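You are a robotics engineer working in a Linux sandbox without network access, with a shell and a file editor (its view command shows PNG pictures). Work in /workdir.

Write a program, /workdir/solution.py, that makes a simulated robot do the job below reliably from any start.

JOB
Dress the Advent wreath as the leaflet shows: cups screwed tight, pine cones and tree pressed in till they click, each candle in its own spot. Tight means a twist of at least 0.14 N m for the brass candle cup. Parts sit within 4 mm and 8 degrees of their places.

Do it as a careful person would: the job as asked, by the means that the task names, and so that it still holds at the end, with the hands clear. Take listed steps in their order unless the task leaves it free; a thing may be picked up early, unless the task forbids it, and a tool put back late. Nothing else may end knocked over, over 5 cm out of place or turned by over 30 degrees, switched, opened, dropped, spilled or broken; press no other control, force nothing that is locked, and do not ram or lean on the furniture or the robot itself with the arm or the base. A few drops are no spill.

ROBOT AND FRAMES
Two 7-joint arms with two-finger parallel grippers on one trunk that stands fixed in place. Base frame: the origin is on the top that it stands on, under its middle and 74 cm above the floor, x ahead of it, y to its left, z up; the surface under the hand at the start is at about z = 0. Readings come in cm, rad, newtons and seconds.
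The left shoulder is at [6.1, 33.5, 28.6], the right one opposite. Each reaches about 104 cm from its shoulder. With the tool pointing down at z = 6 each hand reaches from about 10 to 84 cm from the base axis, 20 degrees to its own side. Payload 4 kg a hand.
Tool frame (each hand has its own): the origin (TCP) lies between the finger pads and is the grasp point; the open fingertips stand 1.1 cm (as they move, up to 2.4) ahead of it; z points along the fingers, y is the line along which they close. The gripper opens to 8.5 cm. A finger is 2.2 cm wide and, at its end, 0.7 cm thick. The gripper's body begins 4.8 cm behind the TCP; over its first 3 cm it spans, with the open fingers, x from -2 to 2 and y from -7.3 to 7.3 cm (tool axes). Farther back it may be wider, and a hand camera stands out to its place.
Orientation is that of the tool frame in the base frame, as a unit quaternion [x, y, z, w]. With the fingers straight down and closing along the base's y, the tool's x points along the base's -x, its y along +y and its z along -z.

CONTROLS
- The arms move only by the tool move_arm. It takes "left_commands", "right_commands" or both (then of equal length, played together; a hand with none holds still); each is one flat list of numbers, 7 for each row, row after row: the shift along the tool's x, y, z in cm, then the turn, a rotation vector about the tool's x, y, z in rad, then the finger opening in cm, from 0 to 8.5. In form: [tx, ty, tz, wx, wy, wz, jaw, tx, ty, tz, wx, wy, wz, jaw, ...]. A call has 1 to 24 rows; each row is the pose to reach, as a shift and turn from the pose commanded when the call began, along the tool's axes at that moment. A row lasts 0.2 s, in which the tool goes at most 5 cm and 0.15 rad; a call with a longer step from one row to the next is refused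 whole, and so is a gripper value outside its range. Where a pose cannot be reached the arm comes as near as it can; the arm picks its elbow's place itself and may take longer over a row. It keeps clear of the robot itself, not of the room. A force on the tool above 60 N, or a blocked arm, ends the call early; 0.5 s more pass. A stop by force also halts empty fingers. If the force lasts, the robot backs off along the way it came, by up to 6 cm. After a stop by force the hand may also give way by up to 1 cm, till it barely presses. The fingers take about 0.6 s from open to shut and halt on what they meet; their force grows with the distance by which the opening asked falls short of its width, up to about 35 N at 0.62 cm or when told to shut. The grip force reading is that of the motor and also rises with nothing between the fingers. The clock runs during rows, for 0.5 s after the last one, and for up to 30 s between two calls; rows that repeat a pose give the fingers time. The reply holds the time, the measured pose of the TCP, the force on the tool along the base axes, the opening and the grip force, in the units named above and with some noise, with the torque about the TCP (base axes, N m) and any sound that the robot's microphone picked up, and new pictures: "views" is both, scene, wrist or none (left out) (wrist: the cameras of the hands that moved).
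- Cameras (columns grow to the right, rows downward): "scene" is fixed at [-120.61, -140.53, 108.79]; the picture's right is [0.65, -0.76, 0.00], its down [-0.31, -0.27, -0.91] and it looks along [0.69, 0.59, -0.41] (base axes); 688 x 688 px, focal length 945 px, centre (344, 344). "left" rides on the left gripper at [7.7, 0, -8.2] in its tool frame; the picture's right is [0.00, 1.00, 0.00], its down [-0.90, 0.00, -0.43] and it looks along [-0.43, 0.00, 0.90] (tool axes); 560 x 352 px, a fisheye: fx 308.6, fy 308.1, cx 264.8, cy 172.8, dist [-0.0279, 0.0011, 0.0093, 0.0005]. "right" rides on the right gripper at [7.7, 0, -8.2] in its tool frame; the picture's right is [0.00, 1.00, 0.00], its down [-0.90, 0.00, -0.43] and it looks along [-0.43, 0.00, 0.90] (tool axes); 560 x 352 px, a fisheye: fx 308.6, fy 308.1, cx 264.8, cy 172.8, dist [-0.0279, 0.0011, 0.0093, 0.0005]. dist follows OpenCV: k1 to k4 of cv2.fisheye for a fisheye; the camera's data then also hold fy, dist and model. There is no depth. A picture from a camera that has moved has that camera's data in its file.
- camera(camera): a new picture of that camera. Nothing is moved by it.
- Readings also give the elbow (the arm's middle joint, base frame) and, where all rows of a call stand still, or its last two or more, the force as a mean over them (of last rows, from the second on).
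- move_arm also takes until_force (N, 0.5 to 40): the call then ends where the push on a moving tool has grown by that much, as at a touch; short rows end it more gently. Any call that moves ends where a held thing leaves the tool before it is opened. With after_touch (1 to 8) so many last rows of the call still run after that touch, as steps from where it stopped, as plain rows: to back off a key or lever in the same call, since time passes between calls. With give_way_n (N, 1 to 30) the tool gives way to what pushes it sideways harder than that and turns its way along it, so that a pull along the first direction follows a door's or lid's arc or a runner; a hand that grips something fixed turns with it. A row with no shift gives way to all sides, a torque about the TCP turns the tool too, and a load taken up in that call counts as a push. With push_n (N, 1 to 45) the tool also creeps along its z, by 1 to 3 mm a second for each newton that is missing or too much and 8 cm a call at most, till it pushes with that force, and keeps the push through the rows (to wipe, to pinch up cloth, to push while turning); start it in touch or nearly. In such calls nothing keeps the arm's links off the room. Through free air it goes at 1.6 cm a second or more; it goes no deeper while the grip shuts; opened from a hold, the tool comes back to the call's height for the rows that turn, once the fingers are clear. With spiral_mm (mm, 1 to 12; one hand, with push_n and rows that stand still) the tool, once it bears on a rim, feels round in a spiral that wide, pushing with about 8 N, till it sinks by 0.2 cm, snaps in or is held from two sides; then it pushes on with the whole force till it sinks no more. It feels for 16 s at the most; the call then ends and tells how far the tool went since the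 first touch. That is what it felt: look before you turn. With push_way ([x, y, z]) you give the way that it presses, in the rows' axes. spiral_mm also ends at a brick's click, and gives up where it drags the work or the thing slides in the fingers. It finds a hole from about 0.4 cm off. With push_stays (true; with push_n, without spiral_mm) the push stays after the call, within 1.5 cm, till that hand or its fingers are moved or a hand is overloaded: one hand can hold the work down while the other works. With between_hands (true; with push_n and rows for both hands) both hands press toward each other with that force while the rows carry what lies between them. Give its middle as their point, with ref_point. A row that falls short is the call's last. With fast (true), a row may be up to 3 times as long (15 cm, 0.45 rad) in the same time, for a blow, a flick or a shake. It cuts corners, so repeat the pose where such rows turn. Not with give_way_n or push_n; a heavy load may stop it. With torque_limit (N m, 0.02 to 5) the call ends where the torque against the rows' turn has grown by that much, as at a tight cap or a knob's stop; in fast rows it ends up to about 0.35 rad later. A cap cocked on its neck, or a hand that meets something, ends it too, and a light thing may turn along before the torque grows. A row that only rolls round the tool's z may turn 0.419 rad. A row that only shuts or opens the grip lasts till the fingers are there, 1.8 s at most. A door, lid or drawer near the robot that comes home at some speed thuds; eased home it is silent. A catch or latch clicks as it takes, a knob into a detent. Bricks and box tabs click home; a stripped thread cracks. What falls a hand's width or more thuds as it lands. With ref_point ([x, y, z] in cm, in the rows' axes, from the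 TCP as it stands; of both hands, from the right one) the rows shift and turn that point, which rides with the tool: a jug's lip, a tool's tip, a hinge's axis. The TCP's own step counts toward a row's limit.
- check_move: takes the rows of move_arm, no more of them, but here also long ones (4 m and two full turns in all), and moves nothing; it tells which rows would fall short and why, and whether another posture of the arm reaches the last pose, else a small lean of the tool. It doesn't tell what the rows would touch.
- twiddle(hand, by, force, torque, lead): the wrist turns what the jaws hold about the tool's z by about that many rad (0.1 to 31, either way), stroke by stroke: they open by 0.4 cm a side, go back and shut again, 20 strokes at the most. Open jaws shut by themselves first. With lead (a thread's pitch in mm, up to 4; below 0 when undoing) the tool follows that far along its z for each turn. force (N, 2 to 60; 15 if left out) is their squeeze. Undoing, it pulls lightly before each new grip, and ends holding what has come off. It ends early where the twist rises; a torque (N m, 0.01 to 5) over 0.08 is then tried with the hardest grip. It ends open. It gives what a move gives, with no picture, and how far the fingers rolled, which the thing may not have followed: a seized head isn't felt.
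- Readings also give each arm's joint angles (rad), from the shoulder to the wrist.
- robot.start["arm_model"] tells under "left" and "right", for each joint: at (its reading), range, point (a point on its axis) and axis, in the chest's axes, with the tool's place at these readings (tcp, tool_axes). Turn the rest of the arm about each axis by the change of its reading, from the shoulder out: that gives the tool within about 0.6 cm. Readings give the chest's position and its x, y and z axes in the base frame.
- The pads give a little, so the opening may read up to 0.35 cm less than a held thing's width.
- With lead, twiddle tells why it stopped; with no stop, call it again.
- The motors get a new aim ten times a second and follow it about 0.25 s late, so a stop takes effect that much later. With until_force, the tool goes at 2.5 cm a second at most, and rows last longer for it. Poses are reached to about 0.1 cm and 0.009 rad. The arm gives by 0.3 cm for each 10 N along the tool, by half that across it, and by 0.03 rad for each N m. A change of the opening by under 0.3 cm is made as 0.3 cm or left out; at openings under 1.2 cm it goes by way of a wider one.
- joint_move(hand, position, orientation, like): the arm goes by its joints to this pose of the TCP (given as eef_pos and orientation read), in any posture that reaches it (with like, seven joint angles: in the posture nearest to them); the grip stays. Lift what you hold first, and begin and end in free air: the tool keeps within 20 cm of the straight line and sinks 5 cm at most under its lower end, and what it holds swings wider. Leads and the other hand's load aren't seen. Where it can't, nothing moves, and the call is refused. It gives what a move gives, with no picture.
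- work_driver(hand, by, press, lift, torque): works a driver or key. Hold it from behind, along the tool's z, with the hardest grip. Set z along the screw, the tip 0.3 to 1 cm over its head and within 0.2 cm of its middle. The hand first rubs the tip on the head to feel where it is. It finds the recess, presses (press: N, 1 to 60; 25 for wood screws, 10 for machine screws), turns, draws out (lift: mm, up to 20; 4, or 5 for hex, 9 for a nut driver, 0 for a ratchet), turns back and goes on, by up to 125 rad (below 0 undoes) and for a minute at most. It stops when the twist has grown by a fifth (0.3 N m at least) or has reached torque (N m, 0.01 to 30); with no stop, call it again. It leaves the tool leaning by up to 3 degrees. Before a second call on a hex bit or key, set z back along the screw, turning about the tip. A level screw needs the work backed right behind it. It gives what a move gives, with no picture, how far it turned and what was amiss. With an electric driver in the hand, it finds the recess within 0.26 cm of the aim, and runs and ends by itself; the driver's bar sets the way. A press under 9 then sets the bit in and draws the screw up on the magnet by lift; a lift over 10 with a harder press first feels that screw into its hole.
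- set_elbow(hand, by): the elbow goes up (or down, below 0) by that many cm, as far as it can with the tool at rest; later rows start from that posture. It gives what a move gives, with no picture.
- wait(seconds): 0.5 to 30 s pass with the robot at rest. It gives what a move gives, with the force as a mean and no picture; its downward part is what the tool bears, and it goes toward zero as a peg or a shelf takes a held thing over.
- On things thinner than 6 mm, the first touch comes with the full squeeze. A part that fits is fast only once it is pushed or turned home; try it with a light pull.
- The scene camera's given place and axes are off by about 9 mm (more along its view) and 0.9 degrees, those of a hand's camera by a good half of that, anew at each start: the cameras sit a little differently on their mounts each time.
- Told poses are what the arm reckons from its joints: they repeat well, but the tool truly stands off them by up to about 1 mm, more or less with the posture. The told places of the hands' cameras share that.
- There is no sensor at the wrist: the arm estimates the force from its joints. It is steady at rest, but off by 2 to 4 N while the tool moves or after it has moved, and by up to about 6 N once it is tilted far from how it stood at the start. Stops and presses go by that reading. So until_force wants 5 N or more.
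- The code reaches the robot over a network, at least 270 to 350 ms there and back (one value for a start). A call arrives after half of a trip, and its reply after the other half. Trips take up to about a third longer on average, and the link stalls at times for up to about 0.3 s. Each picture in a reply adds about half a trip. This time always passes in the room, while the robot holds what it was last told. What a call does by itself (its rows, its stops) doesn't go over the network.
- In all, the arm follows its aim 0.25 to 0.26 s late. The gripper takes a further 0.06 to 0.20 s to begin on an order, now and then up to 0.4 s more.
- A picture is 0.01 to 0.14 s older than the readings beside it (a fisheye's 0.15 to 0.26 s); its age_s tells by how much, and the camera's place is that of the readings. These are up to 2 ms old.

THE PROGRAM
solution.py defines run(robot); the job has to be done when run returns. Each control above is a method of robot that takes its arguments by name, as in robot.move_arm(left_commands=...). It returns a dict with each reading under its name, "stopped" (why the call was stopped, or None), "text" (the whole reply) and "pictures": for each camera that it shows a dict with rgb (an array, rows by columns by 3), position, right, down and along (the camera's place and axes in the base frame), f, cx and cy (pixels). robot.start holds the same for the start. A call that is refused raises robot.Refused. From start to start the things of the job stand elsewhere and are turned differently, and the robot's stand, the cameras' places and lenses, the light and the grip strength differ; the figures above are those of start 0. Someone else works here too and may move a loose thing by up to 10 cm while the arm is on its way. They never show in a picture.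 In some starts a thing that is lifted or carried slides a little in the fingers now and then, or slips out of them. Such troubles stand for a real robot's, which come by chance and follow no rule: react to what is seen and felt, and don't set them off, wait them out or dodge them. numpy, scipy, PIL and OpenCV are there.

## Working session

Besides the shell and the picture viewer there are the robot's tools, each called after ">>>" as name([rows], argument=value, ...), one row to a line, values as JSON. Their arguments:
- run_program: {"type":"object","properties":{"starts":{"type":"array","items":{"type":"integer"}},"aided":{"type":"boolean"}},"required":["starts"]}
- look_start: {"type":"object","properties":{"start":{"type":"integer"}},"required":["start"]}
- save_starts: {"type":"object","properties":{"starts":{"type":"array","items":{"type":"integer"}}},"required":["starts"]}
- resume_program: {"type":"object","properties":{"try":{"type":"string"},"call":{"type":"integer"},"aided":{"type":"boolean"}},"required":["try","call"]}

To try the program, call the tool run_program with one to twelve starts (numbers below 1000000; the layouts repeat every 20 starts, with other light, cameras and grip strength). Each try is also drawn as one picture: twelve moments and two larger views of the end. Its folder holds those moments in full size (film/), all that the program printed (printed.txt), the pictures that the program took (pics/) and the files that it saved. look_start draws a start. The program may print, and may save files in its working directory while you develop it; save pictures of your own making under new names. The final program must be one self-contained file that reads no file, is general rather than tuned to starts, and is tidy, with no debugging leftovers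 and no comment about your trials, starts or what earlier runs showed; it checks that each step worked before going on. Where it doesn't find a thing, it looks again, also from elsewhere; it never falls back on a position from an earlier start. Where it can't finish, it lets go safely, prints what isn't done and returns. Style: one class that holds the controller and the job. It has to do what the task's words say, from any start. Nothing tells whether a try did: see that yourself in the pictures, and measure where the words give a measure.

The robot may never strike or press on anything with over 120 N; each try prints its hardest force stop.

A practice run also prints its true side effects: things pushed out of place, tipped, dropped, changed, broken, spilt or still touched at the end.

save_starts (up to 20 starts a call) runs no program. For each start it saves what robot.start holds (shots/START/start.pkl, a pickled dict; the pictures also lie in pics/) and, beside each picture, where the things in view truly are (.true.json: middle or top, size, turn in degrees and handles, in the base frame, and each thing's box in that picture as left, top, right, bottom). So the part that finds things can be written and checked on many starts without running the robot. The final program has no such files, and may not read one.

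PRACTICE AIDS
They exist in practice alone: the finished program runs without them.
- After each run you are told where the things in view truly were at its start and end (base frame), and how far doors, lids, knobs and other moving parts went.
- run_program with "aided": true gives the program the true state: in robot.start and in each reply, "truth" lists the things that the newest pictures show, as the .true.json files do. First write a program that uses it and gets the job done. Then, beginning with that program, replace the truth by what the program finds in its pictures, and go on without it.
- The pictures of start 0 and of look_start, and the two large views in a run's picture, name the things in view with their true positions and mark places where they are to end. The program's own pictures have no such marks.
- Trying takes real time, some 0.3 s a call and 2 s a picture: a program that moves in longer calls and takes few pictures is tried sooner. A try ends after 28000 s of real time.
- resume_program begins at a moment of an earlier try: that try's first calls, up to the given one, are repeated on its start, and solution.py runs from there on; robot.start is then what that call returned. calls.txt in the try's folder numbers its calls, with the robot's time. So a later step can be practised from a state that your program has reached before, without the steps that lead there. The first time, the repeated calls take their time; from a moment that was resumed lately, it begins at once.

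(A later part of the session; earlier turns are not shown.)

```bash
cd /workdir && cat mk && wc -l dev/*.py && sed -n 1,420p dev/core.py
```

```text
#!/bin/bash
cd /workdir; cat dev/core.py > solution.py
for f in "$@"; do cat dev/$f.py >> solution.py; done
python3 -m py_compile solution.py
    56 dev/aid.py
    55 dev/base0.py
  1276 dev/core.py
   627 dev/core_v1.py
   627 dev/core_v2.py
  1230 dev/core_v3.py
    44 dev/drops.py
    11 dev/ed.py
    63 dev/gather.py
    26 dev/geo.py
    63 dev/hooks.py
    13 dev/kin.py
     9 dev/lg.py
    10 dev/mont.py
    55 dev/off.py
     7 dev/truth.py
   174 dev/vis.py
  4346 total
"""Dress the Advent wreath: cups screwed on, tree and cones clicked in, candles set in their cups.

Lengths are in cm and angles in rad. A pose is x, y, z, yaw, tilt. A part is a turned shape with a foot and an axis.
"""
from itertools import product
from types import SimpleNamespace

import cv2
import numpy as np
from scipy import ndimage
from scipy.optimize import least_squares
from scipy.spatial import cKDTree
from scipy.spatial.transform import Rotation

HANDS = ("left", "right")
UP = np.array([0.0, 0.0, 1.0])
TWISTS = np.eye(6)

# The leaflet's steps: the part, and its place in degrees anticlockwise from the bow (None is the middle).
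STEPS = [("cup", 45), ("cup", 135), ("cup", 315), ("cup", 225), ("tree", None),
         ("cone", 90), ("cone", 180), ("cone", 0), ("cone", 270),
         ("red", 45), ("pink", 315), ("green", 225), ("cream", 135)]
TIGHT = .25

BOARD_TOP, PLATE_TOP, RING = 1.8, 2.4, 7.2
CANDLES = {"red": 7.5, "pink": 9.0, "green": 10.5, "cream": 12.0}
# Height above the part's foot, and radius there.
OUTLINE = {
    "cup": [(0, .87), (1.25, .87), (1.25, 2.1), (1.42, 2.1), (1.42, 1.48), (3.4, 1.48)],
    "cone": [(0, .3), (1.4, .3), (1.4, .65), (2.0, 1.16), (2.8, 1.43), (3.6, 1.33), (4.4, 1.03), (5.2, .59), (5.6, .3)],
    "tree": [(0, .35), (1.4, .35), (1.4, .8), (3.1, .8), (3.1, 2.42), (5.8, 1.3), (5.8, 1.96), (8.5, .9), (8.5, 1.45),
             (11.0, .2)],
    **{name: [(0, 1.1), (tall - 1.15, 1.1), (tall, .28)] for name, tall in CANDLES.items()},
}
# Up to this height a part is bare wood.
BARE = {"cone": 1.2, "tree": 2.8}
FIR = [(2.4, 10.3), (3.6, 10.5), (4.2, 11.1), (4.35, 11.7), (3.9, 12.5), (2.9, 13.1), (0, 13.2)]
# Heights above its foot at which a part can be held, best first, and how far the fingertips go past them at most.
GRIPS = {"cup": ((2.6, 1.35), .9), "cone": ((3.1,), 1.0), "tree": ((8.5, 5.8, 3.1), 1.2),
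         **{name: ((tall - 2.6, tall / 2, tall - 4.5, 2.5), 1.4) for name, tall in CANDLES.items()}}
# Height of a part's foot where it meets the mouth of its seat, and where it is home.
SEAT = {"cup": (4.5, 3.6), "cone": (PLATE_TOP, 1.0), "tree": (PLATE_TOP, 1.0), **{name: (7.0, 5.0) for name in CANDLES}}
# How deep a part stands in the board that it comes on.
SOCKET = {"cup": 0, "cone": 1.4, "tree": 1.4, **{name: 1.6 for name in CANDLES}}
# The leans from upright at which a part rests on a flat top.
RESTS = {"cup": (0, .77, 1.9, np.pi), "cone": (1.7,), "tree": (1.8,), **{name: (0, np.pi / 2) for name in CANDLES}}

# Tints relative to the table's: least brightness, a dim and a bright sample, and the spread in hue.
COLOURS = {
    "table": (-.6, (-.1, 0, 0), (.3, .02, -.02), (.022, .018)),
    "board": (-.45, (0, .21, .055), (.45, .17, .015), (.018, .018)),
    "plate": (-.4, (0, .24, .13), (.6, .17, .07), (.02, .028)),
    "fir": (-1.4, (-.6, -.065, .06), (-.25, -.03, .03), (.04, .035)),
    "dark": (-1.6, (-1, .10, -.087), (-.3, .10, -.085), (.025, .03)),
    "tree": (-.25, (0, .125, -.05), (.8, .09, -.10), (.018, .022)),
    "cup": (-1.1, (-.4, .37, .5), (.5, .18, .2), (.06, .12)),
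    "cone": (-1.5, (-1.3, .26, .04), (-.25, .32, .12), (.032, .035)),
    "red": (-1.1, (-.3, .82, -.045), (0, .75, -.06), (.11, .03)),
    "pink": (-.7, (0, .5, -.06), (.45, .37, -.085), (.04, .025)),
    "green": (-.7, (-.1, .005, .102), (.35, -.005, .06), (.022, .022)),
    "cream": (-.5, (0, .163, .03), (.65, .105, -.05), (.017, .02)),
}
MISTAKEN_FOR = {"tree": "cream", "cream": "tree", "red": "pink"}
# Poses from which the left hand sees its half of the table; the right hand's are mirrored.
SURVEY = [(29, 33, 30, 0, -.35), (31, 43, 30, 1.3, -.15), (43, 41, 30, .2, -.4), (43, 15, 30, -.3, -.35),
          (27, 17, 30, -.5, -.1), (26, 24, 30, -1.6, -.25)]
GRID = np.moveaxis(np.mgrid[0:78, -68:76, 0:1][..., 0], 0, -1).astype(float)


def wrap(angle):
    return (angle + np.pi) % (2 * np.pi) - np.pi


def heading(angle):
    return np.array([np.cos(angle), np.sin(angle), 0.0])


def leaning(yaw, lean):
    return np.cos(lean) * UP + np.sin(lean) * heading(yaw)


def above(pose, height):
    return pose + (0, 0, height, 0, 0)


def tool_axes(yaw, tilt):
    """The camera side faces yaw, the fingers close level, and the wrist leans to the camera side by tilt."""
    return np.stack([leaning(yaw, tilt + np.pi / 2), -heading(yaw + np.pi / 2), -leaning(yaw, tilt)], axis=1)


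def across(axis):
    return np.linalg.svd(np.reshape(axis, (1, 3)))[2][1:]


def circle(axis, count):
    turn = np.linspace(0, 2 * np.pi, count, endpoint=False)
    return np.c_[np.cos(turn), np.sin(turn)] @ across(axis)


def surface(outline, foot, axis=UP, step=.7):
    """Points on a turned shape."""
    return np.vstack([foot + h * axis + r * circle(axis, 4 + int(2 * np.pi * r / step))
                      for a, b in zip(outline, outline[1:])
                      for h, r in np.linspace(a, b, 2 + int(np.hypot(*np.subtract(a, b)) / step))])


def new_part(kind, foot, axis=UP, sunk=0):
    return SimpleNamespace(kind=kind, foot=foot, axis=axis, sunk=sunk, step=None, score=0, examined=False)


def middle_of(part):
    return part.foot + OUTLINE[part.kind][-1][0] / 2 * part.axis


def rings(part):
    """Circles round the part, from where it comes out of its hole to its top."""
    outline = OUTLINE[part.kind]
    dense = np.vstack([np.linspace(a, b, 2 + int((b[0] - a[0]) / 1.2)) for a, b in zip(outline, outline[1:])])
    dense = dense[dense[:, 0] > part.sunk - .01]
    return part.foot + dense[:, :1, None] * part.axis + dense[:, 1:, None] * circle(part.axis, 36)


def resting_foot(kind, axis, spot):
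    """Where a part's foot is when it rests with its middle over a spot."""
    part = new_part(kind, np.zeros(3), axis)
    return spot - np.r_[middle_of(part)[:2], rings(part)[..., 2].min()]


def fingertip(gap):
    return np.sqrt(32.7 - (gap / 2 - .5) ** 2) - 3.2


def hand_boxes(gap):
    """The fingers, the gripper, the wrist and the camera as boxes in the tool frame, mirrored to y > 0."""
    y, tip = gap / 2, fingertip(gap)
    return np.array([[(-1.1, y, tip - 3.8), (1.1, y + .75, tip)],
                     [(-.8, y, tip - 3.8), (.8, y + 1.4, tip - .6)],
                     [(-1.95, y, tip - 5.3), (1.95, y + 1.4, tip - 3.8)],
                     [(-1.4, y, tip - 5.7), (1.4, y + 3.15, tip - 4.4)],
                     [(-2, 1.5, -4.8), (2, min(y + 4.0, 7.3), tip - 5.5)],
                     [(-2, 0, -7.8), (2, min(y + 4.5, 7.3), -4.6)],
                     [(-3.8, 0, -14), (3.8, 4.5, -7.8)],
                     [(-4.7, 0, -35), (4.7, 4.7, -14)],
                     [(3.8, 0, -13), (10.5, 2.6, -7.2)],
                     [(0, 0, -18), (8, 4.6, -14)]])


def box_distance(points, boxes):
    points = np.c_[points[:, 0], np.abs(points[:, 1]), points[:, 2]][:, None]
    out = np.maximum(boxes[:, 0] - points, points - boxes[:, 1])
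    return (np.linalg.norm(np.maximum(out, 0), axis=2) + np.minimum(out.max(axis=2), 0)).min(initial=9.0)


def pinch(points, past):
    """The TCP, the width and the risk of a pinch on points given along the tool's axes, or None if it would not hold."""
    inset = np.minimum(1.1 - np.abs(points[:, 0]), past - points[:, 2])
    within, y = inset > .25, points[:, 1]
    if within.sum() < 10 or np.ptp(y[inset > -.2]) > min(np.ptp(y[within]) + .2, 6.2):
        return None
    low, high = y[within].min(), y[within].max()
    one, other = within & (y < low + .04), within & (y > high - .04)
    tcp, width = np.array([0, (low + high) / 2, past - fingertip(high - low)]), high - low
    slant = cKDTree(points[one, ::2]).query(points[other, ::2])[0].min() / width
    if slant > .45 or box_distance(points - tcp, hand_boxes(width + .3)) < 0:
        return None
    return tcp, width, 4 * slant + 5 * max(0, .85 - min(inset[one].max(), inset[other].max())) + .6 * max(0, width - 3)


def tilt_cost(tilt):
    return .2 * (abs(tilt) > .01) + abs(tilt) + .5 * tilt ** 2


def seen_from(place, points):
    """How far points lie ahead of and beside a place given as x, y, angle."""
    out = points[..., :2] - place[:2]
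    return out @ heading(place[2])[:2], out @ heading(place[2] + np.pi / 2)[:2]


def tint(rgb):
    """Brightness, red against green, and green against blue."""
    logs = np.log(rgb + np.float32(10))
    return np.stack([logs.mean(axis=-1), logs[..., 0] - logs[..., 1], logs[..., 1] - logs[..., 2]], axis=-1)


def table_tint(views):
    """The commonest greenish tint, which gives a camera's exposure and colour cast."""
    tints = np.vstack([tint(cv2.blur(view.rgb, (4, 4))[::4, ::4]).reshape(-1, 3) for view in views])
    tints = tints[(tints[:, 0] > 4.2) & (tints[:, 0] < 5.4)]
    table = np.array([0, -.09, .11])
    for radius in (.12, .1, .08, .06, .04, .03):
        table = np.median(tints[np.linalg.norm((tints - table)[:, 1:], axis=1) < radius], axis=0)
    return table.astype(np.float32)


def sample(picture, pixels, border=0):
    flat = pixels.reshape(-1, 2).astype(np.float32)
    rows = np.resize(flat, (len(flat) // 1000 + 1, 1000, 2))
    values = cv2.remap(picture, rows, None, cv2.INTER_LINEAR, borderValue=border)
    return values.reshape(-1, *picture.shape[2:])[:len(flat)].reshape(*pixels.shape[:-1], *picture.shape[2:])


def paint(mask, loops):
    """Fill what lies between each loop of pixels and the next."""
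    for a, b in zip(loops, loops[1:]):
        cv2.fillConvexPoly(mask, cv2.convexHull(np.round(np.vstack([a, b]) * 8).astype(np.int32)), 1, shift=3)
    return mask


def best_match(layers, stencils, degrees, allowed=True):
    """The x, y and angle at which stencils best cover their layers of the grid, and how well they do."""
    offsets, angles = np.moveaxis(np.mgrid[-26:27, -26:27], 0, -1), np.radians(degrees)
    scores = allowed * np.array([np.mean([
        cv2.filter2D(np.float32(layer), -1, np.float32(stencil / stencil.sum()), borderType=cv2.BORDER_CONSTANT)
        for layer, stencil in zip(layers, stencils(*seen_from(np.r_[0, 0, angle], offsets)))], axis=0)
        for angle in angles])
    k, i, j = np.unravel_index(scores.argmax(), scores.shape)
    turn, shift = wrap(angles - angles[k]), GRID[..., :2] - GRID[i, j, :2]
    weight = np.exp((scores - scores.max()) / .015) * (np.abs(turn) < .4)[:, None, None] * (np.abs(shift).max(axis=2) < 4)
    weight /= weight.sum()
    return np.r_[np.einsum("kij,ijx->x", weight, GRID[..., :2]), angles[k] + weight.sum(axis=(1, 2)) @ turn], scores.max()


class WreathJob:
    """The controller and the job. A step that does not work raises RuntimeError."""

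    def __init__(self, robot):
        self.robot = robot
        self.now = robot.start
        self.heard = ""
        self.jaw = {hand: 8.5 for hand in HANDS}
        self.aim = {hand: self.measured(hand) for hand in HANDS}
        self.held = {hand: None for hand in HANDS}
        self.mount = {hand: np.zeros(6) for hand in HANDS}
        self.table = {}
        self.calibrated = set()
        self.wreath = self.leaflet = self.bounds = None
        self.boards, self.parts = [], []
        self.arm = {}
        for hand in HANDS:
            model = robot.start["arm_model"][hand]
            joints = np.array(model["point"] + [model["tcp"]]) + robot.start["chest position"]
            links = np.linalg.norm(np.diff(joints[[1, 3, 5, 7]], axis=0), axis=1)
            self.arm[hand] = SimpleNamespace(shoulder=np.r_[joints[0, :2], joints[1, 2]], links=links,
                                             side=np.sign(joints[0, 1]))
        self.fixtures = np.vstack([
            surface([(0, 5), (4.5, 5), (4.5, 3.8), (10, 3.8)], np.zeros(3), UP, 1.5),
            np.mgrid[-2:9.1:1, -2.5:2.6:1, 10:12.1:2].reshape(3, -1).T,
            surface([(0, 2), (45, 2)], np.array([.5, 0, 12]), leaning(np.pi, .26), 2.0),
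            *(surface([(0, 5), (34, 6)], arm.shoulder * (1, 1, 0), UP, 2.5) for arm in self.arm.values())])
        self.surroundings = np.zeros((0, 3))

    def log(self, *words): pass

    # ---------------------------------------------------------------- arms

    def measured(self, hand):
        return np.array(self.now[hand + "_eef_pos"]), Rotation.from_quat(self.now[hand + "_orientation"]).as_matrix()

    def gap(self, hand):
        return self.now[hand + "_finger_gap"]

    def bearing(self, hand, point):
        out = point[:2] - self.arm[hand].shoulder[:2]
        return np.arctan2(out[1], out[0])

    def wound(self, hand, pose, near):
        """The pose with its yaw within half a turn of this much from the arm's bearing."""
        middle = self.bearing(hand, pose) + near
        return np.r_[pose[:3], middle + wrap(pose[3] - middle), pose[4]]

    def pose(self, hand):
        """The commanded pose, with its yaw wound as the wrist is."""
        place, axes = self.aim[hand]
        pose = np.r_[place, np.arctan2(axes[0, 1], -axes[1, 1]), np.arctan2(-axes[2, 0], -axes[2, 2])]
        return self.wound(hand, pose, -.5 * self.arm[hand].side * self.now[hand + "_joint angles"][6])

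    def posture(self, hand, pose):
        """Joint angles with the elbow straight up."""
        arm, axes = self.arm[hand], tool_axes(*pose[3:])
        upper, fore, wrist = arm.links
        out = pose[:3] - wrist * axes[:, 2] - arm.shoulder
        bearing = np.arctan2(out[1], out[0])
        elbow = np.arccos(np.clip((out @ out - upper ** 2 - fore ** 2) / (2 * upper * fore), -1, 1))
        pitch = np.arctan2(np.hypot(*out[:2]), out[2]) - np.arctan2(fore * np.sin(elbow), upper + fore * np.cos(elbow))
        rest = tool_axes(bearing, pitch + elbow - np.pi).T @ axes
        roll, bend = np.arctan2(-rest[1, 2], -rest[0, 2]), np.arccos(np.clip(rest[2, 2], -1, 1))
        spin = np.arctan2(-rest[2, 1], rest[2, 0])
        return np.array([-arm.side * bearing, pitch, 0, elbow, arm.side * roll, bend, arm.side * spin])

    def reaches(self, hand, pose):
        """Whether a pose is within the joints' ranges and clear of the other, parked hand."""
        q, side = self.posture(hand, pose), self.arm[hand].side
        if min(side * pose[1], side * (pose[1] + 25 * leaning(*pose[3:])[1])) < -23:
            return False
        return abs(q[0]) < 2.4 and .3 < q[3] < 2.48 and abs(q[4]) < 2.2 and .2 < q[5] < 1.95

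    def call(self, control, hand, /, **arguments):
        """Run a control that moves a hand, and keep track of the commanded pose and of sounds."""
        aim, self.aim[hand] = self.aim[hand], self.measured(hand)
        self.now = getattr(self.robot, control)(**arguments)
        self.heard += str(self.now.get("heard") or "")
        followed = (control == "move_arm" and not self.now["stopped"] and "push_n" not in arguments
                    and np.linalg.norm(self.measured(hand)[0] - aim[0]) < .5)
        self.aim[hand] = aim if followed else self.measured(hand)
        return self.now["stopped"]

    def play(self, hand, frames, **options):
        """One move_arm call through these frames, each a place and axes."""
        place, axes = self.aim[hand]
        rows = [[*(axes.T @ (p - place)), *Rotation.from_matrix(axes.T @ a).as_rotvec(), self.jaw[hand]]
                for p, a in frames]
        self.aim[hand] = frames[-1]
        return self.call("move_arm", hand, **{hand + "_commands": np.ravel(rows).tolist()}, **options)

    def between(self, hand, poses, step):
        """Poses one row apart along the corners given."""
        rows, a = [], poses[0]
        for b in poses[1:]:
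            b = self.wound(hand, b, np.clip(a[3] - self.bearing(hand, a), -.06, .06))
            count = max(np.linalg.norm(b[:3] - a[:3]) / step, np.hypot(*(b[3:] - a[3:])) / .12)
            if count > 1e-3:
                rows += list(np.linspace(a, b, int(np.ceil(count)) + 1)[1:])
            a = b
        return rows or [a]

    def move(self, hand, *poses, step=4.0, **options):
        """Go through the poses on straight lines; tells why it stopped, if it did."""
        frames = [(row[:3], tool_axes(*row[3:])) for row in self.between(hand, [self.pose(hand), *poses], step)]
        while frames:
            place, axes = self.aim[hand]
            turn = Rotation.from_matrix(axes.T @ frames[0][1]).as_rotvec()
            count = int(max(np.linalg.norm(frames[0][0] - place) / 4.5, np.linalg.norm(turn) / .14)) + 1
            frames[:0] = [(place + (frames[0][0] - place) * share, axes @ Rotation.from_rotvec(turn * share).as_matrix())
                          for share in np.arange(1, count) / count]
            stopped = self.play(hand, frames[:24], **options)
            if stopped or not self.arrived(hand, frames[:24][-1][0], 3.0):
                return stopped
            frames = frames[24:]
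        return None

    def arrived(self, hand, pose, within=.6):
        return np.linalg.norm(self.measured(hand)[0] - pose[:3]) < within

    def shift(self, hand, by, **options):
        return self.move(hand, self.pose(hand) + np.r_[by, 0, 0], **options)

    def rise_to(self, hand, height):
        if self.pose(hand)[2] < height - .5:
            self.shift(hand, (height - self.pose(hand)[2]) * UP)

    def stay(self, hand, rows=1, jaw=None, **options):
        if jaw is not None:
            self.jaw[hand] = float(np.clip(jaw, 0, 8.5))
        return self.play(hand, [self.aim[hand]] * rows, **options)

    def settle(self, hand, pose):
        """Take out what the arm misses a place by."""
        for _ in range(3):
            miss = pose[:3] - self.measured(hand)[0]
            if np.linalg.norm(miss[:2]) < .035:
                break
            self.shift(hand, miss)

    def press(self, hand, force, rows, **options):
        stopped = self.stay(hand, rows, push_n=force, push_way=(self.aim[hand][1].T @ -UP).tolist(), **options)
        self.log("press", force, options, self.measured(hand)[0], self.now[hand + "_wrist_force"], self.heard)
        return stopped

    def swing(self, hand, pose):
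        """Go to a pose in free air by the joints, ending with the elbow up; tells whether there was a way."""
        self.log("swing", hand, pose)
        try:
            self.call("joint_move", hand, hand=hand, position=pose[:3].tolist(), like=self.posture(hand, pose).tolist(),
                      orientation=Rotation.from_matrix(tool_axes(*pose[3:])).as_quat().tolist())
        except self.robot.Refused:
            return False
        return True

    # ---------------------------------------------------------------- room for the hand

    def spot(self, angle, z, wreath=None):
        x, y, bow = self.wreath if wreath is None else wreath
        return np.array([x, y, z]) + (0 if angle is None else RING * heading(bow + np.radians(angle)))

    def posts(self):
        return np.vstack([surface([(2.4, 1.1), (3.6, 1.1), (4.5, .3)], self.spot(angle, 0))
                          for kind, angle in STEPS if kind == "cup"])

    def bow(self):
        box = np.mgrid[12:15.1:1, -3.5:3.6:1, 2.4:5.5:1].reshape(3, -1).T
        return self.spot(None, 0) + Rotation.from_rotvec(self.wreath[2] * UP).apply(box)

    def obstacles(self, but=None):
        """Points on all that stands in the way."""
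        points = [self.fixtures, self.surroundings]
        if self.wreath is not None:
            points += [surface(FIR, self.spot(None, 0), UP, .9), self.bow(), self.posts()]
        points += [surface(OUTLINE[part.kind], part.foot, part.axis) for part in self.parts
                   if all(part is not other for other in (but, *self.held.values()))]
        return np.vstack(points)

    def floor(self, points):
        """Height of the table, board or plate under each point."""
        height = np.zeros(points.shape[:-1])
        for board in self.boards:
            ahead, aside = seen_from(board, points)
            height[(np.abs(ahead) < 14.1) & (np.abs(aside) < 13.6)] = BOARD_TOP
        if self.wreath is not None:
            height[np.hypot(*seen_from(self.wreath, points)) < 13] = PLATE_TOP
        return height

    def room(self, pose, gap, obstacles, part=None):
        """Least distance of the hand, and of a part that it carries, from the obstacles; below 0 if on the floor."""
        axes, boxes = tool_axes(*pose[3:]), hand_boxes(gap)
        local = (obstacles - pose[:3]) @ axes
        local = local[np.abs(local[:, :2]).max(axis=1) < 14]
        room = box_distance(local, boxes)
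        corners = [(box[i, 0], side * box[1, 1], box[1, 2]) for box in boxes for i in (0, 1) for side in (-1, 1)]
        low = pose[:3] + corners @ axes.T
        if part is not None:
```

```bash
cd /workdir && sed -n 420,860p dev/core.py
```

```text
        if part is not None:
            foot, axis = part.in_hand
            tall, wide = np.max(OUTLINE[part.kind], axis=0)
            along = (local - foot) @ axis
            off = np.linalg.norm(local - foot - along[:, None] * axis, axis=1) - wide
            room = min(room, np.maximum(off, np.maximum(-along, along - tall)).min(initial=9.0))
            ends = pose[:3] + np.array([foot, foot + tall * axis]) @ axes.T
            low = np.vstack([low, ends - wide * np.hypot(*(axes @ axis)[:2]) * UP])
        height = (low[:, 2] - self.floor(low)).min()
        return room if height > .1 else min(room, height - .1)

    def ease(self, hand, pose, gap, obstacles, rise):
        """How well a pose, and the way straight down to it, suit the hand; None if they do not."""
        way = [above(pose, height) for height in (0, rise / 3, rise)]
        if not all(self.reaches(hand, row) for row in way):
            return None
        room = 4.0
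        for row in way:
            room = min(room, self.room(row, gap, obstacles))
            if room < .1:
                return None
        spin = abs(self.posture(hand, pose)[6])
        return min(room, 1.2) + .1 * room - .12 * spin - 3 * max(spin - 2.5, 0)

    def travel(self, hand, pose):
        """Up, across and down, as low as is safe."""
        start, obstacles = self.pose(hand), self.obstacles()
        gap = self.gap(hand) if self.held[hand] else max(self.jaw[hand], self.gap(hand))
        best = None
        for height in max(start[2], pose[2]) + np.arange(0, 26, 2.0):
            corners = [np.r_[start[:2], height, start[3:]], np.r_[pose[:2], height, pose[3:]]]
            rows = self.between(hand, corners, 2.0)
            room = min(self.room(row, gap, obstacles, self.held[hand]) for row in rows)
            score = min(room, 1.8) - .5 * sum(not self.reaches(hand, row) for row in rows)
            if best is None or score > best[0] + .05:
                best = score, corners
            if score >= 1.8:
                break
        self.log("travel", hand, pose, "height", best[1][0][2], "score", best[0])
        stopped = self.move(hand, *best[1], step=3.0 if self.held[hand] else 4.0)
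        self.check_grip(hand)
        if not stopped and not self.arrived(hand, best[1][1], 1.0):
            self.rise_to(hand, 30)
            self.swing(hand, np.r_[pose[:2], max(pose[2], 30), pose[3:]])
        if not stopped and not self.arrived(hand, pose, .3):
            stopped = self.move(hand, np.r_[pose[:2], self.pose(hand)[2], pose[3:]], pose)
            self.check_grip(hand)
        if stopped or not self.arrived(hand, pose):
            raise RuntimeError(f"the {hand} hand did not get to its place")

    def home(self, hand):
        return np.multiply(SURVEY[0], (1, self.arm[hand].side, 1, 1, 1))

    def straighten(self, hand):
        """Bring the elbow back up and the wrist off its limits, in free air."""
        pose = self.pose(hand)
        q, now = self.posture(hand, pose), np.array(self.now[hand + "_joint angles"])
        if np.abs(q - now).max() > .45 or abs(q[6]) > 2.7:
            self.rise_to(hand, 26)
            pose = self.pose(hand)
            if not self.swing(hand, np.r_[pose[:3], self.bearing(hand, pose), 0]):
                self.rise_to(hand, 32)
                self.swing(hand, self.home(hand))

    def park(self, hand):
        if not self.arrived(hand, self.home(hand), 1.0):
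            self.straighten(hand)
            self.travel(hand, self.home(hand))

    def use(self, hand):
        """Get the other hand out of the way and this one ready."""
        self.park(HANDS[hand == "left"])
        self.straighten(hand)

    # ---------------------------------------------------------------- cameras

    def look(self, hand):
        picture = self.robot.camera(camera=hand)["pictures"][hand]
        u, _, v = np.linalg.svd(np.stack([picture[name] for name in ("right", "down", "along")], axis=1))
        if self.held[hand]:
            self.follow_held(hand)
        return SimpleNamespace(hand=hand, rgb=cv2.GaussianBlur(picture["rgb"], (0, 0), .7), axes=u @ v,
                               place=np.array(picture["position"]), focal=np.array([picture["f"], picture["fy"]]),
                               centre=np.array([picture["cx"], picture["cy"]]), dist=np.array(picture["dist"]),
                               tool=self.measured(hand), gap=self.gap(hand), shares=None)

    def eye(self, view):
        """The camera's true place and axes."""
        mount = self.mount[view.hand]
        return view.place + view.axes @ mount[:3], view.axes @ cv2.Rodrigues(mount[3:])[0]

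    def project(self, view, points):
        place, axes = self.eye(view)
        local = (points - place) @ axes
        off = np.hypot(local[..., 0], local[..., 1]) + 1e-9
        angle = np.arctan2(off, local[..., 2])
        bent = angle * np.polyval([*view.dist[::-1], 1], np.minimum(angle, 1.3) ** 2)
        return view.centre + view.focal * local[..., :2] * (bent / off)[..., None]

    def at_height(self, view, pixels, z):
        """Where the rays of these pixels meet a level plane."""
        place, axes = self.eye(view)
        flat = (pixels - view.centre) / view.focal
        bent = angle = np.linalg.norm(flat, axis=-1, keepdims=True) + 1e-9
        for _ in range(5):
            angle = bent / np.polyval([*view.dist[::-1], 1], angle ** 2)
        rays = np.concatenate([flat / bent * np.sin(angle), np.cos(angle)], axis=-1) @ axes.T
        return place + rays * (z - place[2]) / np.minimum(rays[..., 2:], -1e-3)

    def looking_at(self, point, yaw, distance, slant):
        """The pose whose camera looks at a point from that far, slanted from straight above."""
        tilt = slant - .445
        return np.r_[point + distance * leaning(yaw, slant) - tool_axes(yaw, tilt) @ (7.7, 0, -8.2), yaw, tilt]

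    def hidden(self, view, part=None):
        """Mask of the pixels that the fingers cover, and the parts in front of this one."""
        mask, eye = np.zeros(view.rgb.shape[:2], np.uint8), self.eye(view)[0]
        place, axes = view.tool
        for (low, high), side in product(hand_boxes(view.gap + .2)[:6], (-1, 1)):
            points = np.array(list(product(*np.linspace(low, high, 4).T))) * (1, side, 1)
            paint(mask, [self.project(view, place + points @ axes.T)] * 2)
        for other in self.parts if part else ():
            nearer = np.linalg.norm(middle_of(other) - eye) < np.linalg.norm(middle_of(part) - eye)
            if nearer and np.linalg.norm(middle_of(other) - middle_of(part)) > 1.5:
                paint(mask, self.project(view, rings(other)))
        return mask

    # ---------------------------------------------------------------- colours and outlines

    def shares(self, view, rgb):
        """How likely pixels are to show each of the COLOURS."""
        tints = tint(rgb) - self.table[view.hand]
        light, glare = tints[..., 0], np.clip((rgb.max(axis=-1, keepdims=True) - np.float32(243)) / 200, 0, 1)
        odds = []
        for dimmest, dim, bright, spread in COLOURS.values():
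            share = np.clip((light - dim[0]) / (bright[0] - dim[0]), 0, 1)[..., None]
            off = tints[..., 1:] - np.float32(dim[1:]) - share * np.float32(np.subtract(bright, dim)[1:])
            misfit = (off ** 2 / (np.float32(spread) ** 2 + glare ** 2)).sum(axis=-1)
            misfit += ((light - np.clip(light, dimmest, bright[0])) / .1) ** 2
            odds.append((1 + misfit / 6) ** -4 / np.sqrt(np.prod(spread) * (bright[0] - dimmest)))
        return dict(zip(COLOURS, odds / (sum(odds) + .1)))

    def votes(self, views, points, against_table=False):
        """For each colour, the share of the views in which each point has it."""
        total, count = 0, .3
        for view in views:
            if view.shares is None:
                half = cv2.resize(view.rgb, None, fx=.5, fy=.5, interpolation=cv2.INTER_AREA)
                view.shares = np.float32(np.dstack(list(self.shares(view, half).values())))
            pixels = self.project(view, points)
            seen = (sample(self.hidden(view), pixels, 1) == 0) & (np.linalg.norm(points - view.place, axis=-1) < 75)
            if against_table:
                seen &= self.in_the_open(view.place + (points - view.place) / (1 - points[..., 2:] / view.place[2]))
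            total, count = total + seen[..., None] * sample(view.shares, pixels / 2 - .25), count + seen
        return dict(zip(COLOURS, np.moveaxis(total / count[..., None], -1, 0)))

    def contour(self, view, part):
        """Pixels along the outline that a part should have, their outward normals, and its points there."""
        points = rings(part)
        pixels = self.project(view, points)
        corner = pixels.min(axis=(0, 1)) - 2
        size = pixels.max(axis=(0, 1)) + 2 - corner
        zoom = 300 / size.max()
        mask = paint(np.zeros(np.ceil(zoom * size[::-1]).astype(int), np.uint8), zoom * (pixels - corner))
        edge = max(cv2.findContours(mask, cv2.RETR_EXTERNAL, cv2.CHAIN_APPROX_NONE)[0], key=len)[:, 0]
        edge = ndimage.gaussian_filter1d(edge.astype(float), 2.5, axis=0, mode="wrap") / zoom + corner
        along = (np.roll(edge, -2, axis=0) - np.roll(edge, 2, axis=0))[::10]
        normals = along[:, ::-1] * (-1, 1) / (np.linalg.norm(along, axis=1, keepdims=True) + 1e-9)
        nearest = cKDTree(pixels.reshape(-1, 2)).query(edge[::10])[1]
        keep = nearest >= (points.shape[1] if part.sunk and part.kind in CANDLES else 0)
        return edge[::10][keep], normals[keep], points.reshape(-1, 3)[nearest[keep]]

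    def edges(self, view, part, hidden, within):
        """For points on a part's outline, how far out the picture's edge lies and how sure that is."""
        pixels, normals, points = self.contour(view, part)
        free = (sample(hidden, pixels + 2 * normals, 1) == 0) & (sample(hidden, pixels - 2 * normals, 1) == 0)
        if not free.any():
            return None
        pixels, normals, points = pixels[free], normals[free], points[free]
        scale = view.focal[0] / np.linalg.norm(points.mean(axis=0) - view.place)
        sigma = max(within * scale, .8)
        step = max(.5, sigma / 5)
        reach = int(2.5 * sigma / step) + 8
        offsets = step * np.arange(-reach, reach + 1)
        lines = pixels[:, None] + offsets[:, None] * normals[:, None]
        rgb = sample(view.rgb, lines).astype(np.float32)
        shares = self.shares(view, rgb)
        like = shares[part.kind] + .6 * shares.get(MISTAKEN_FOR.get(part.kind), 0)
        bare = (points - part.foot) @ part.axis < BARE.get(part.kind, -1)
        like[bare] = 1 - shares["table"][bare]
        like = ndimage.uniform_filter1d(like, 5, axis=1)
        change = (rgb[:, 9:-5] - rgb[:, 5:-9]) / (rgb.mean(axis=(1, 2), keepdims=True) + 30)
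        contrast = np.sqrt(.25 * change.mean(axis=2) ** 2 + 2 * (np.diff(change, axis=2) ** 2).sum(axis=2))
        edge = contrast * (.05 + like[:, 2:-12]) * (1 - .75 * like[:, 12:-2]) * (sample(hidden, lines[:, 7:-7], 1) == 0)
        odds = (edge / (edge.max(axis=1, keepdims=True) + .02)) ** 3 * np.exp(-.5 * (offsets[7:-7] / sigma) ** 2)
        return SimpleNamespace(view=view, points=points, normals=normals, scale=scale, sure=odds.max(axis=1),
                               off=odds @ offsets[7:-7] / (odds.sum(axis=1) + 1e-9))

    def fit(self, parts, views, freedom, pivot, within):
        """Move parts as one body till their outlines lie on the pictures' edges.

        Freedom lists the likely twists about the pivot. Gives how well the outlines agree, and the twist made.
        """
        pairs = [(view, part, self.hidden(view, part)) for view in views for part in parts
                 if (np.abs(self.project(view, middle_of(part)) - view.centre) < view.centre + 50).all()]
        freedom, total, sure = np.array(freedom, float), np.zeros(len(freedom)), np.zeros(1)
        for within in np.geomspace(within, .06, 7):
            found = [edge for edge in (self.edges(*pair, within) for pair in pairs) if edge]
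            if not found:
                return 0.0, total @ freedom
            slopes = np.hstack([self.slopes(edge, freedom, pivot) for edge in found])
            sure, off = np.hstack([edge.sure for edge in found]), np.hstack([edge.off for edge in found])
            weighted = slopes * np.hstack([.3 * edge.sure / (1 + (.05 * edge.scale) ** 2) for edge in found])
            step = np.linalg.solve(weighted @ slopes.T + np.eye(len(freedom)), 1.3 * weighted @ off - total)
            total += step
            shift, turn = (step @ freedom)[:3], Rotation.from_rotvec((step @ freedom)[3:])
            for part in parts:
                part.foot, part.axis = pivot + shift + turn.apply(part.foot - pivot), turn.apply(part.axis)
            pivot = pivot + shift
        return sure.sum() / (len(sure) + 10), total @ freedom

    def slopes(self, edge, twists, pivot):
        """How many pixels each twist moves each point of an outline outward."""
        moved = edge.points + .01 * (twists[:, None, :3] + np.cross(twists[:, None, 3:], edge.points - pivot))
        return 100 * ((self.project(edge.view, moved) - self.project(edge.view, edge.points)) * edge.normals).sum(axis=2)

    # ---------------------------------------------------------------- finding the wreath

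    def holes(self, view):
        """Pixels of the round dark dots with light wood all round them."""
        grey = view.rgb[..., 0].astype(np.float32)
        wood = cv2.morphologyEx(grey, cv2.MORPH_CLOSE, cv2.getStructuringElement(cv2.MORPH_ELLIPSE, (33, 33)))
        _, _, boxes, middles = cv2.connectedComponentsWithStats((grey < .55 * wood).astype(np.uint8))
        found = []
        for area, middle in zip(boxes[1:, cv2.CC_STAT_AREA], middles[1:]):
            if not 8 <= area <= 900:
                continue
            point = self.at_height(view, middle, PLATE_TOP)
            rim, ring = (self.project(view, point + r * circle(UP, 24)).astype(np.float32) for r in (.4, .72))
            around = sample(grey, ring)
            if not .45 < area / (cv2.contourArea(rim) + 1e-6) < 1.6 or around.min() < max(.72 * np.median(around), 60):
                continue
            inside = cv2.fillPoly(np.zeros(grey.shape, np.uint8), [np.round(ring).astype(np.int32)], 1) > 0
            dark = np.clip((.8 - grey[inside] / np.median(around)) / .35, 0, 1)
            if dark.sum() > .6 * area:
                found.append(dark @ np.argwhere(inside)[:, ::-1] / dark.sum())
        return np.reshape(found, (-1, 2))

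    def hole_matches(self, views, within):
        """The wreath's holes as seen: each a view, a place on the wreath and a pixel."""
        matches = []
        for view in views:
            pixels = self.holes(view)
            points = self.at_height(view, pixels, PLATE_TOP)
            for angle in (None, 0, 90, 180, 270):
                off = np.linalg.norm(points - self.spot(angle, PLATE_TOP), axis=1)
                if off.min(initial=99) < within:
                    matches.append((view, angle, pixels[off.argmin()]))
        return matches

    def hole_misses(self, matches, wreath):
        return np.ravel([self.project(view, self.spot(angle, PLATE_TOP, wreath)) - pixel for view, angle, pixel in matches])

    def set_wreath(self, wreath):
        self.wreath = wreath
        for part in self.parts:
            if part.step:
                part.foot, part.axis = self.spot(part.step[1], SEAT[part.kind][1]), UP

    def find_wreath(self, views):
        """Roughly, as a ring of fir round a wooden plate with a red bow at its rim."""
        def stencils(ahead, aside):
            out = np.hypot(ahead, aside)
            return np.abs(out - 12) < 1.4, np.abs(out - 12) < 1.4, out < 9.5, (np.abs(ahead - 14) < 1.3) & (np.abs(aside) < 3.5)

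        votes = self.votes(views, GRID + 3.5 * UP)
        layers = votes["fir"], votes["fir"], 1 - votes["fir"] - votes["table"], votes["red"] + votes["pink"]
        wreath, score = best_match(layers, stencils, range(0, 360, 5))
        self.log("find_wreath", wreath, score)
        if score < .5:
            raise RuntimeError("the wreath is not to be seen")
        self.set_wreath(wreath)

    def calibrate(self, hand):
        """Fit the camera's mount, and the wreath's place, to the holes as seen from several sides."""
        self.use(hand)
        middle, views = self.spot(None, 0), []
        for turn, height in ((-2.0, 24), (-1.3, 13), (0, 13), (1.3, 13), (2.0, 24)):
            yaw = self.bearing(hand, middle) + turn
            self.travel(hand, np.r_[middle - heading(yaw) + height * UP, yaw, 0])
            views.append(self.look(hand))
        matches = self.hole_matches(views, 2.5)
        if len(matches) < 10:
            raise RuntimeError("the wreath's holes are not to be seen")

        def misses(x):
            self.mount[hand] = x[:6]
            return np.r_[self.hole_misses(matches, x[6:]), x[:3] / 2, x[3:6] / .04]

        fit = least_squares(misses, np.r_[self.mount[hand], self.wreath], loss="soft_l1", f_scale=.5, x_scale="jac")
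        self.log("calibrate", hand, len(matches), fit.x, "rms", np.std(fit.fun))
        if np.median(np.abs(fit.fun)) > .8:
            self.mount[hand] = np.zeros(6)
            raise RuntimeError("the views of the wreath's holes do not agree")
        self.mount[hand], self.wreath = fit.x[:6], fit.x[6:]
        self.calibrated.add(hand)

    def track_wreath(self, views, within):
        """Correct the wreath's place by its holes and the parts fixed on it; tells whether they were seen."""
        fixed = [part for part in self.parts if part.step and part.kind not in CANDLES]
        freedom = TWISTS[[0, 1, 5]] * np.c_[[within, within, within / 10]]
        score, twist = self.fit(fixed, views, freedom, self.spot(None, 0), within)
        self.set_wreath(self.wreath + twist[[0, 1, 5]] * (score > .3))
        matches, before = self.hole_matches(views, .5 + within), self.wreath
        stiffness = np.array([1, 1, 8]) * (8 if score > .3 else .3)
        fit = least_squares(lambda x: np.r_[self.hole_misses(matches, x), (x - before) * stiffness], before, loss="soft_l1")
        self.set_wreath(fit.x)
        self.log("wreath", len(matches), "score", score, "twist", twist[[0, 1, 5]], "holes", fit.x - before, self.wreath)
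        return score > .3 or len(matches) >= 2

    # ---------------------------------------------------------------- finding the rest

    def find_surroundings(self, views):
        """The table's edges, the leaflet that leans on it, and the two boards."""
        def leaflet(ahead, aside):
            wide, end = np.abs(aside) < 20.5, np.abs(np.abs(aside) - 23) < 1.6
            return wide & (np.abs(ahead - 1.5) < 1.5), wide & (np.abs(ahead + 1.5) < 1.5), end & (np.abs(ahead - 1) < 2)

        def board(ahead, aside):
            out = np.maximum(np.abs(ahead), np.abs(aside))
            return np.abs(out - 12) < 1.5, np.abs(out - 15.5) < 1.5, out < 13

        votes = self.votes(views, GRID)
        table, paper = votes["table"], votes["tree"] + votes["cream"]
        xs, ys = GRID[(table > .5).sum(axis=1) > 12, 0, 0], GRID[0, (table > .5).sum(axis=0) > 12, 1]
        self.bounds = far, right, left = xs.max() + 2, ys.min() - 2, ys.max() + 2
        self.leaflet, score = best_match((paper, 1 - paper, table), leaflet, range(-40, 41, 2))
        x, y, yaw = self.leaflet
        sheet = [(x, y, 0) + aside * heading(yaw + np.pi / 2) + up * leaning(yaw, .5)
                 for aside in np.arange(-21, 21.1, 1.5) for up in np.arange(0, 30.1, 1.5)]
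        walls = [np.mgrid[far:far + 1, right:left:2.5, 2:45:2.5], np.mgrid[0:far:2.5, left:left + 1, 2:45:2.5],
                 np.mgrid[0:far:2.5, right:right + 1, 2:20:2.5]]
        self.surroundings = np.vstack([sheet, *(wall.reshape(3, -1).T for wall in walls)])
        self.log("leaflet", self.leaflet, score, "bounds", self.bounds)
        votes = self.votes(views, GRID + BOARD_TOP * UP)
        wood, allowed = votes["board"] + .5 * votes["plate"], np.abs(GRID[..., 1] - (left + right) / 2) < (left - right) / 2
        self.boards = []
        for _ in range(2):
            for other in (self.wreath, *self.boards):
                allowed &= np.hypot(*seen_from(other, GRID)) > 22
            place, score = best_match((wood, 1 - wood, wood), board, range(-45, 46, 3), allowed)
            self.log("board", place, score)
            if score > .5:
                self.boards.append(place)

    def in_the_open(self, points):
        """Which points lie over the table, and not behind the leaflet or the arms' posts."""
        (far, right, left), (x, y, z) = self.bounds, np.moveaxis(points, -1, 0)
        ahead, aside = seen_from(self.leaflet, points)
        behind = (ahead > .55 * z) & (np.abs(aside) < 22 + .5 * np.maximum(ahead, 0))
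        for arm in self.arm.values():
            behind |= np.hypot(np.maximum(x - arm.shoulder[0], 0), y - arm.shoulder[1]) < 6.5
        return (x > 2) & (x < far - 2) & (y > right + 2) & (y < left - 2) & ~behind

    def standing(self, kind, point, views, within):
        """The best fit of a part that stands upright near a point, on what is under it or in a hole."""
        floor, fits = self.floor(point[None])[0], []
        for sunk in {SOCKET[kind] if floor else 0, 0 if 0 in RESTS[kind] else SOCKET[kind]}:
            part = new_part(kind, np.r_[point[:2], floor - sunk], UP, sunk)
            part.score = self.fit([part], views, TWISTS[:2], part.foot, within)[0]
            fits.append(part)
        return max(fits, key=lambda part: part.score)

    def fit_freely(self, part, views, within):
        freedom = np.vstack([TWISTS[:3], np.c_[np.zeros((2, 3)), .4 * across(part.axis)]])
        part.score = self.fit([part], views, freedom, middle_of(part), within)[0]
        return part

    def any_way_up(self, kind, point, views, guesses=()):
        """The best fit of a part with its middle near a point, taken as standing where that fits about as well."""
        half = OUTLINE[kind][-1][0] / 2
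        axes = [UP, -UP] + [leaning(yaw, lean) for yaw in np.radians(range(0, 360, 45)) for lean in (.8, 1.7)]
        axes = [axis for axis in axes if kind == "cup" or axis[2] > -.8]
        fits = sorted((self.fit_freely(new_part(kind, point - half * axis, axis), views, 1.2) for axis in axes),
                      key=lambda part: -part.score)[:2]
        fits += [new_part(kind, part.foot + 2 * half * part.axis, -part.axis) for part in fits if part.axis[2] < .8]
        best = max((self.fit_freely(part, views, .6) for part in (*fits, *guesses)), key=lambda part: part.score)
        upright = self.standing(kind, middle_of(best), views, .7)
        self.log("  any_way_up", kind, best.foot, best.axis, best.score, "upright", upright.score)
        return upright if upright.score + .06 * (abs(best.axis[2]) > .9) > best.score else best

    def best_views(self, views, point, count):
        clear = [view for view in views if not sample(self.hidden(view), self.project(view, point + 1.5 * circle(UP, 4)), 1).any()]
        return sorted(clear, key=lambda view: np.linalg.norm(view.place - point))[:count]

    def seeds(self, volume, points, count):
        """The middles of the strongest blobs of votes."""
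        volume, seeds = ndimage.gaussian_filter(volume, .6), []
        while len(seeds) < count and volume.max() > .3:
            peak = np.unravel_index(volume.argmax(), volume.shape)
            distance = np.linalg.norm(points[..., :2] - points[peak][:2], axis=-1)
            labels = ndimage.label((volume > .75 * volume[peak]) & (distance < 8), np.ones((3, 3, 3)))[0]
            blob = labels == labels[peak]
            seeds.append(np.average(points[blob], axis=0, weights=volume[blob] ** 4))
            volume[:, ndimage.binary_dilation(blob.any(axis=0), iterations=2)] = 0
        return seeds

    def missing(self, kind):
        return sum(step[0] == kind for step in STEPS) - sum(part.kind == kind for part in self.parts)

    def admit(self, candidates, least):
        """Take on the best candidates that are still wanted and overlap no other part."""
        def core(part):
            return part.foot + np.linspace(1, OUTLINE[part.kind][-1][0] - 1, 8)[:, None] * part.axis

        for part in sorted(candidates, key=lambda part: -part.score):
            apart = all(cKDTree(core(other)).query(core(part))[0].min() > 1.4 for other in self.parts)
            if part.score > least and self.missing(part.kind) and apart and self.in_the_open(middle_of(part)):
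                self.parts.append(part)

    def find_parts(self, views):
        """The loose parts: first those upright in their boards, then the others in any pose."""
        points = GRID + np.arange(1, 9, 1.3)[:, None, None, None] * UP
        votes = self.votes(views, points, against_table=True)

        def away_from(things, distance):
            return cKDTree(np.vstack(things)).query(points, distance_upper_bound=distance)[0] > distance

        def seeds(kind, spare):
            known = [surface(OUTLINE[part.kind], part.foot, part.axis) for part in self.parts]
            volume = votes[kind] * free * away_from([self.fixtures, *known], 1.6)
            if kind in ("red", "pink", "cup"):
                volume *= away_from([self.posts() if kind == "cup" else self.bow()], 1.2)
            return [(seed, self.best_views(views, seed, 5)) for seed in self.seeds(volume, points, self.missing(kind) + spare)]

        free = self.in_the_open(points) & (points[..., 2] > self.floor(points) + .3)
        self.admit([self.standing(kind, seed, near, 1.0) for kind in OUTLINE if self.missing(kind)
                    for seed, near in seeds(kind, 2) if self.floor(seed[None])[0] == BOARD_TOP], .45)
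        for part in self.parts:
            part.examined = True
        self.admit([self.any_way_up(kind, seed, near) for kind in OUTLINE if self.missing(kind)
```

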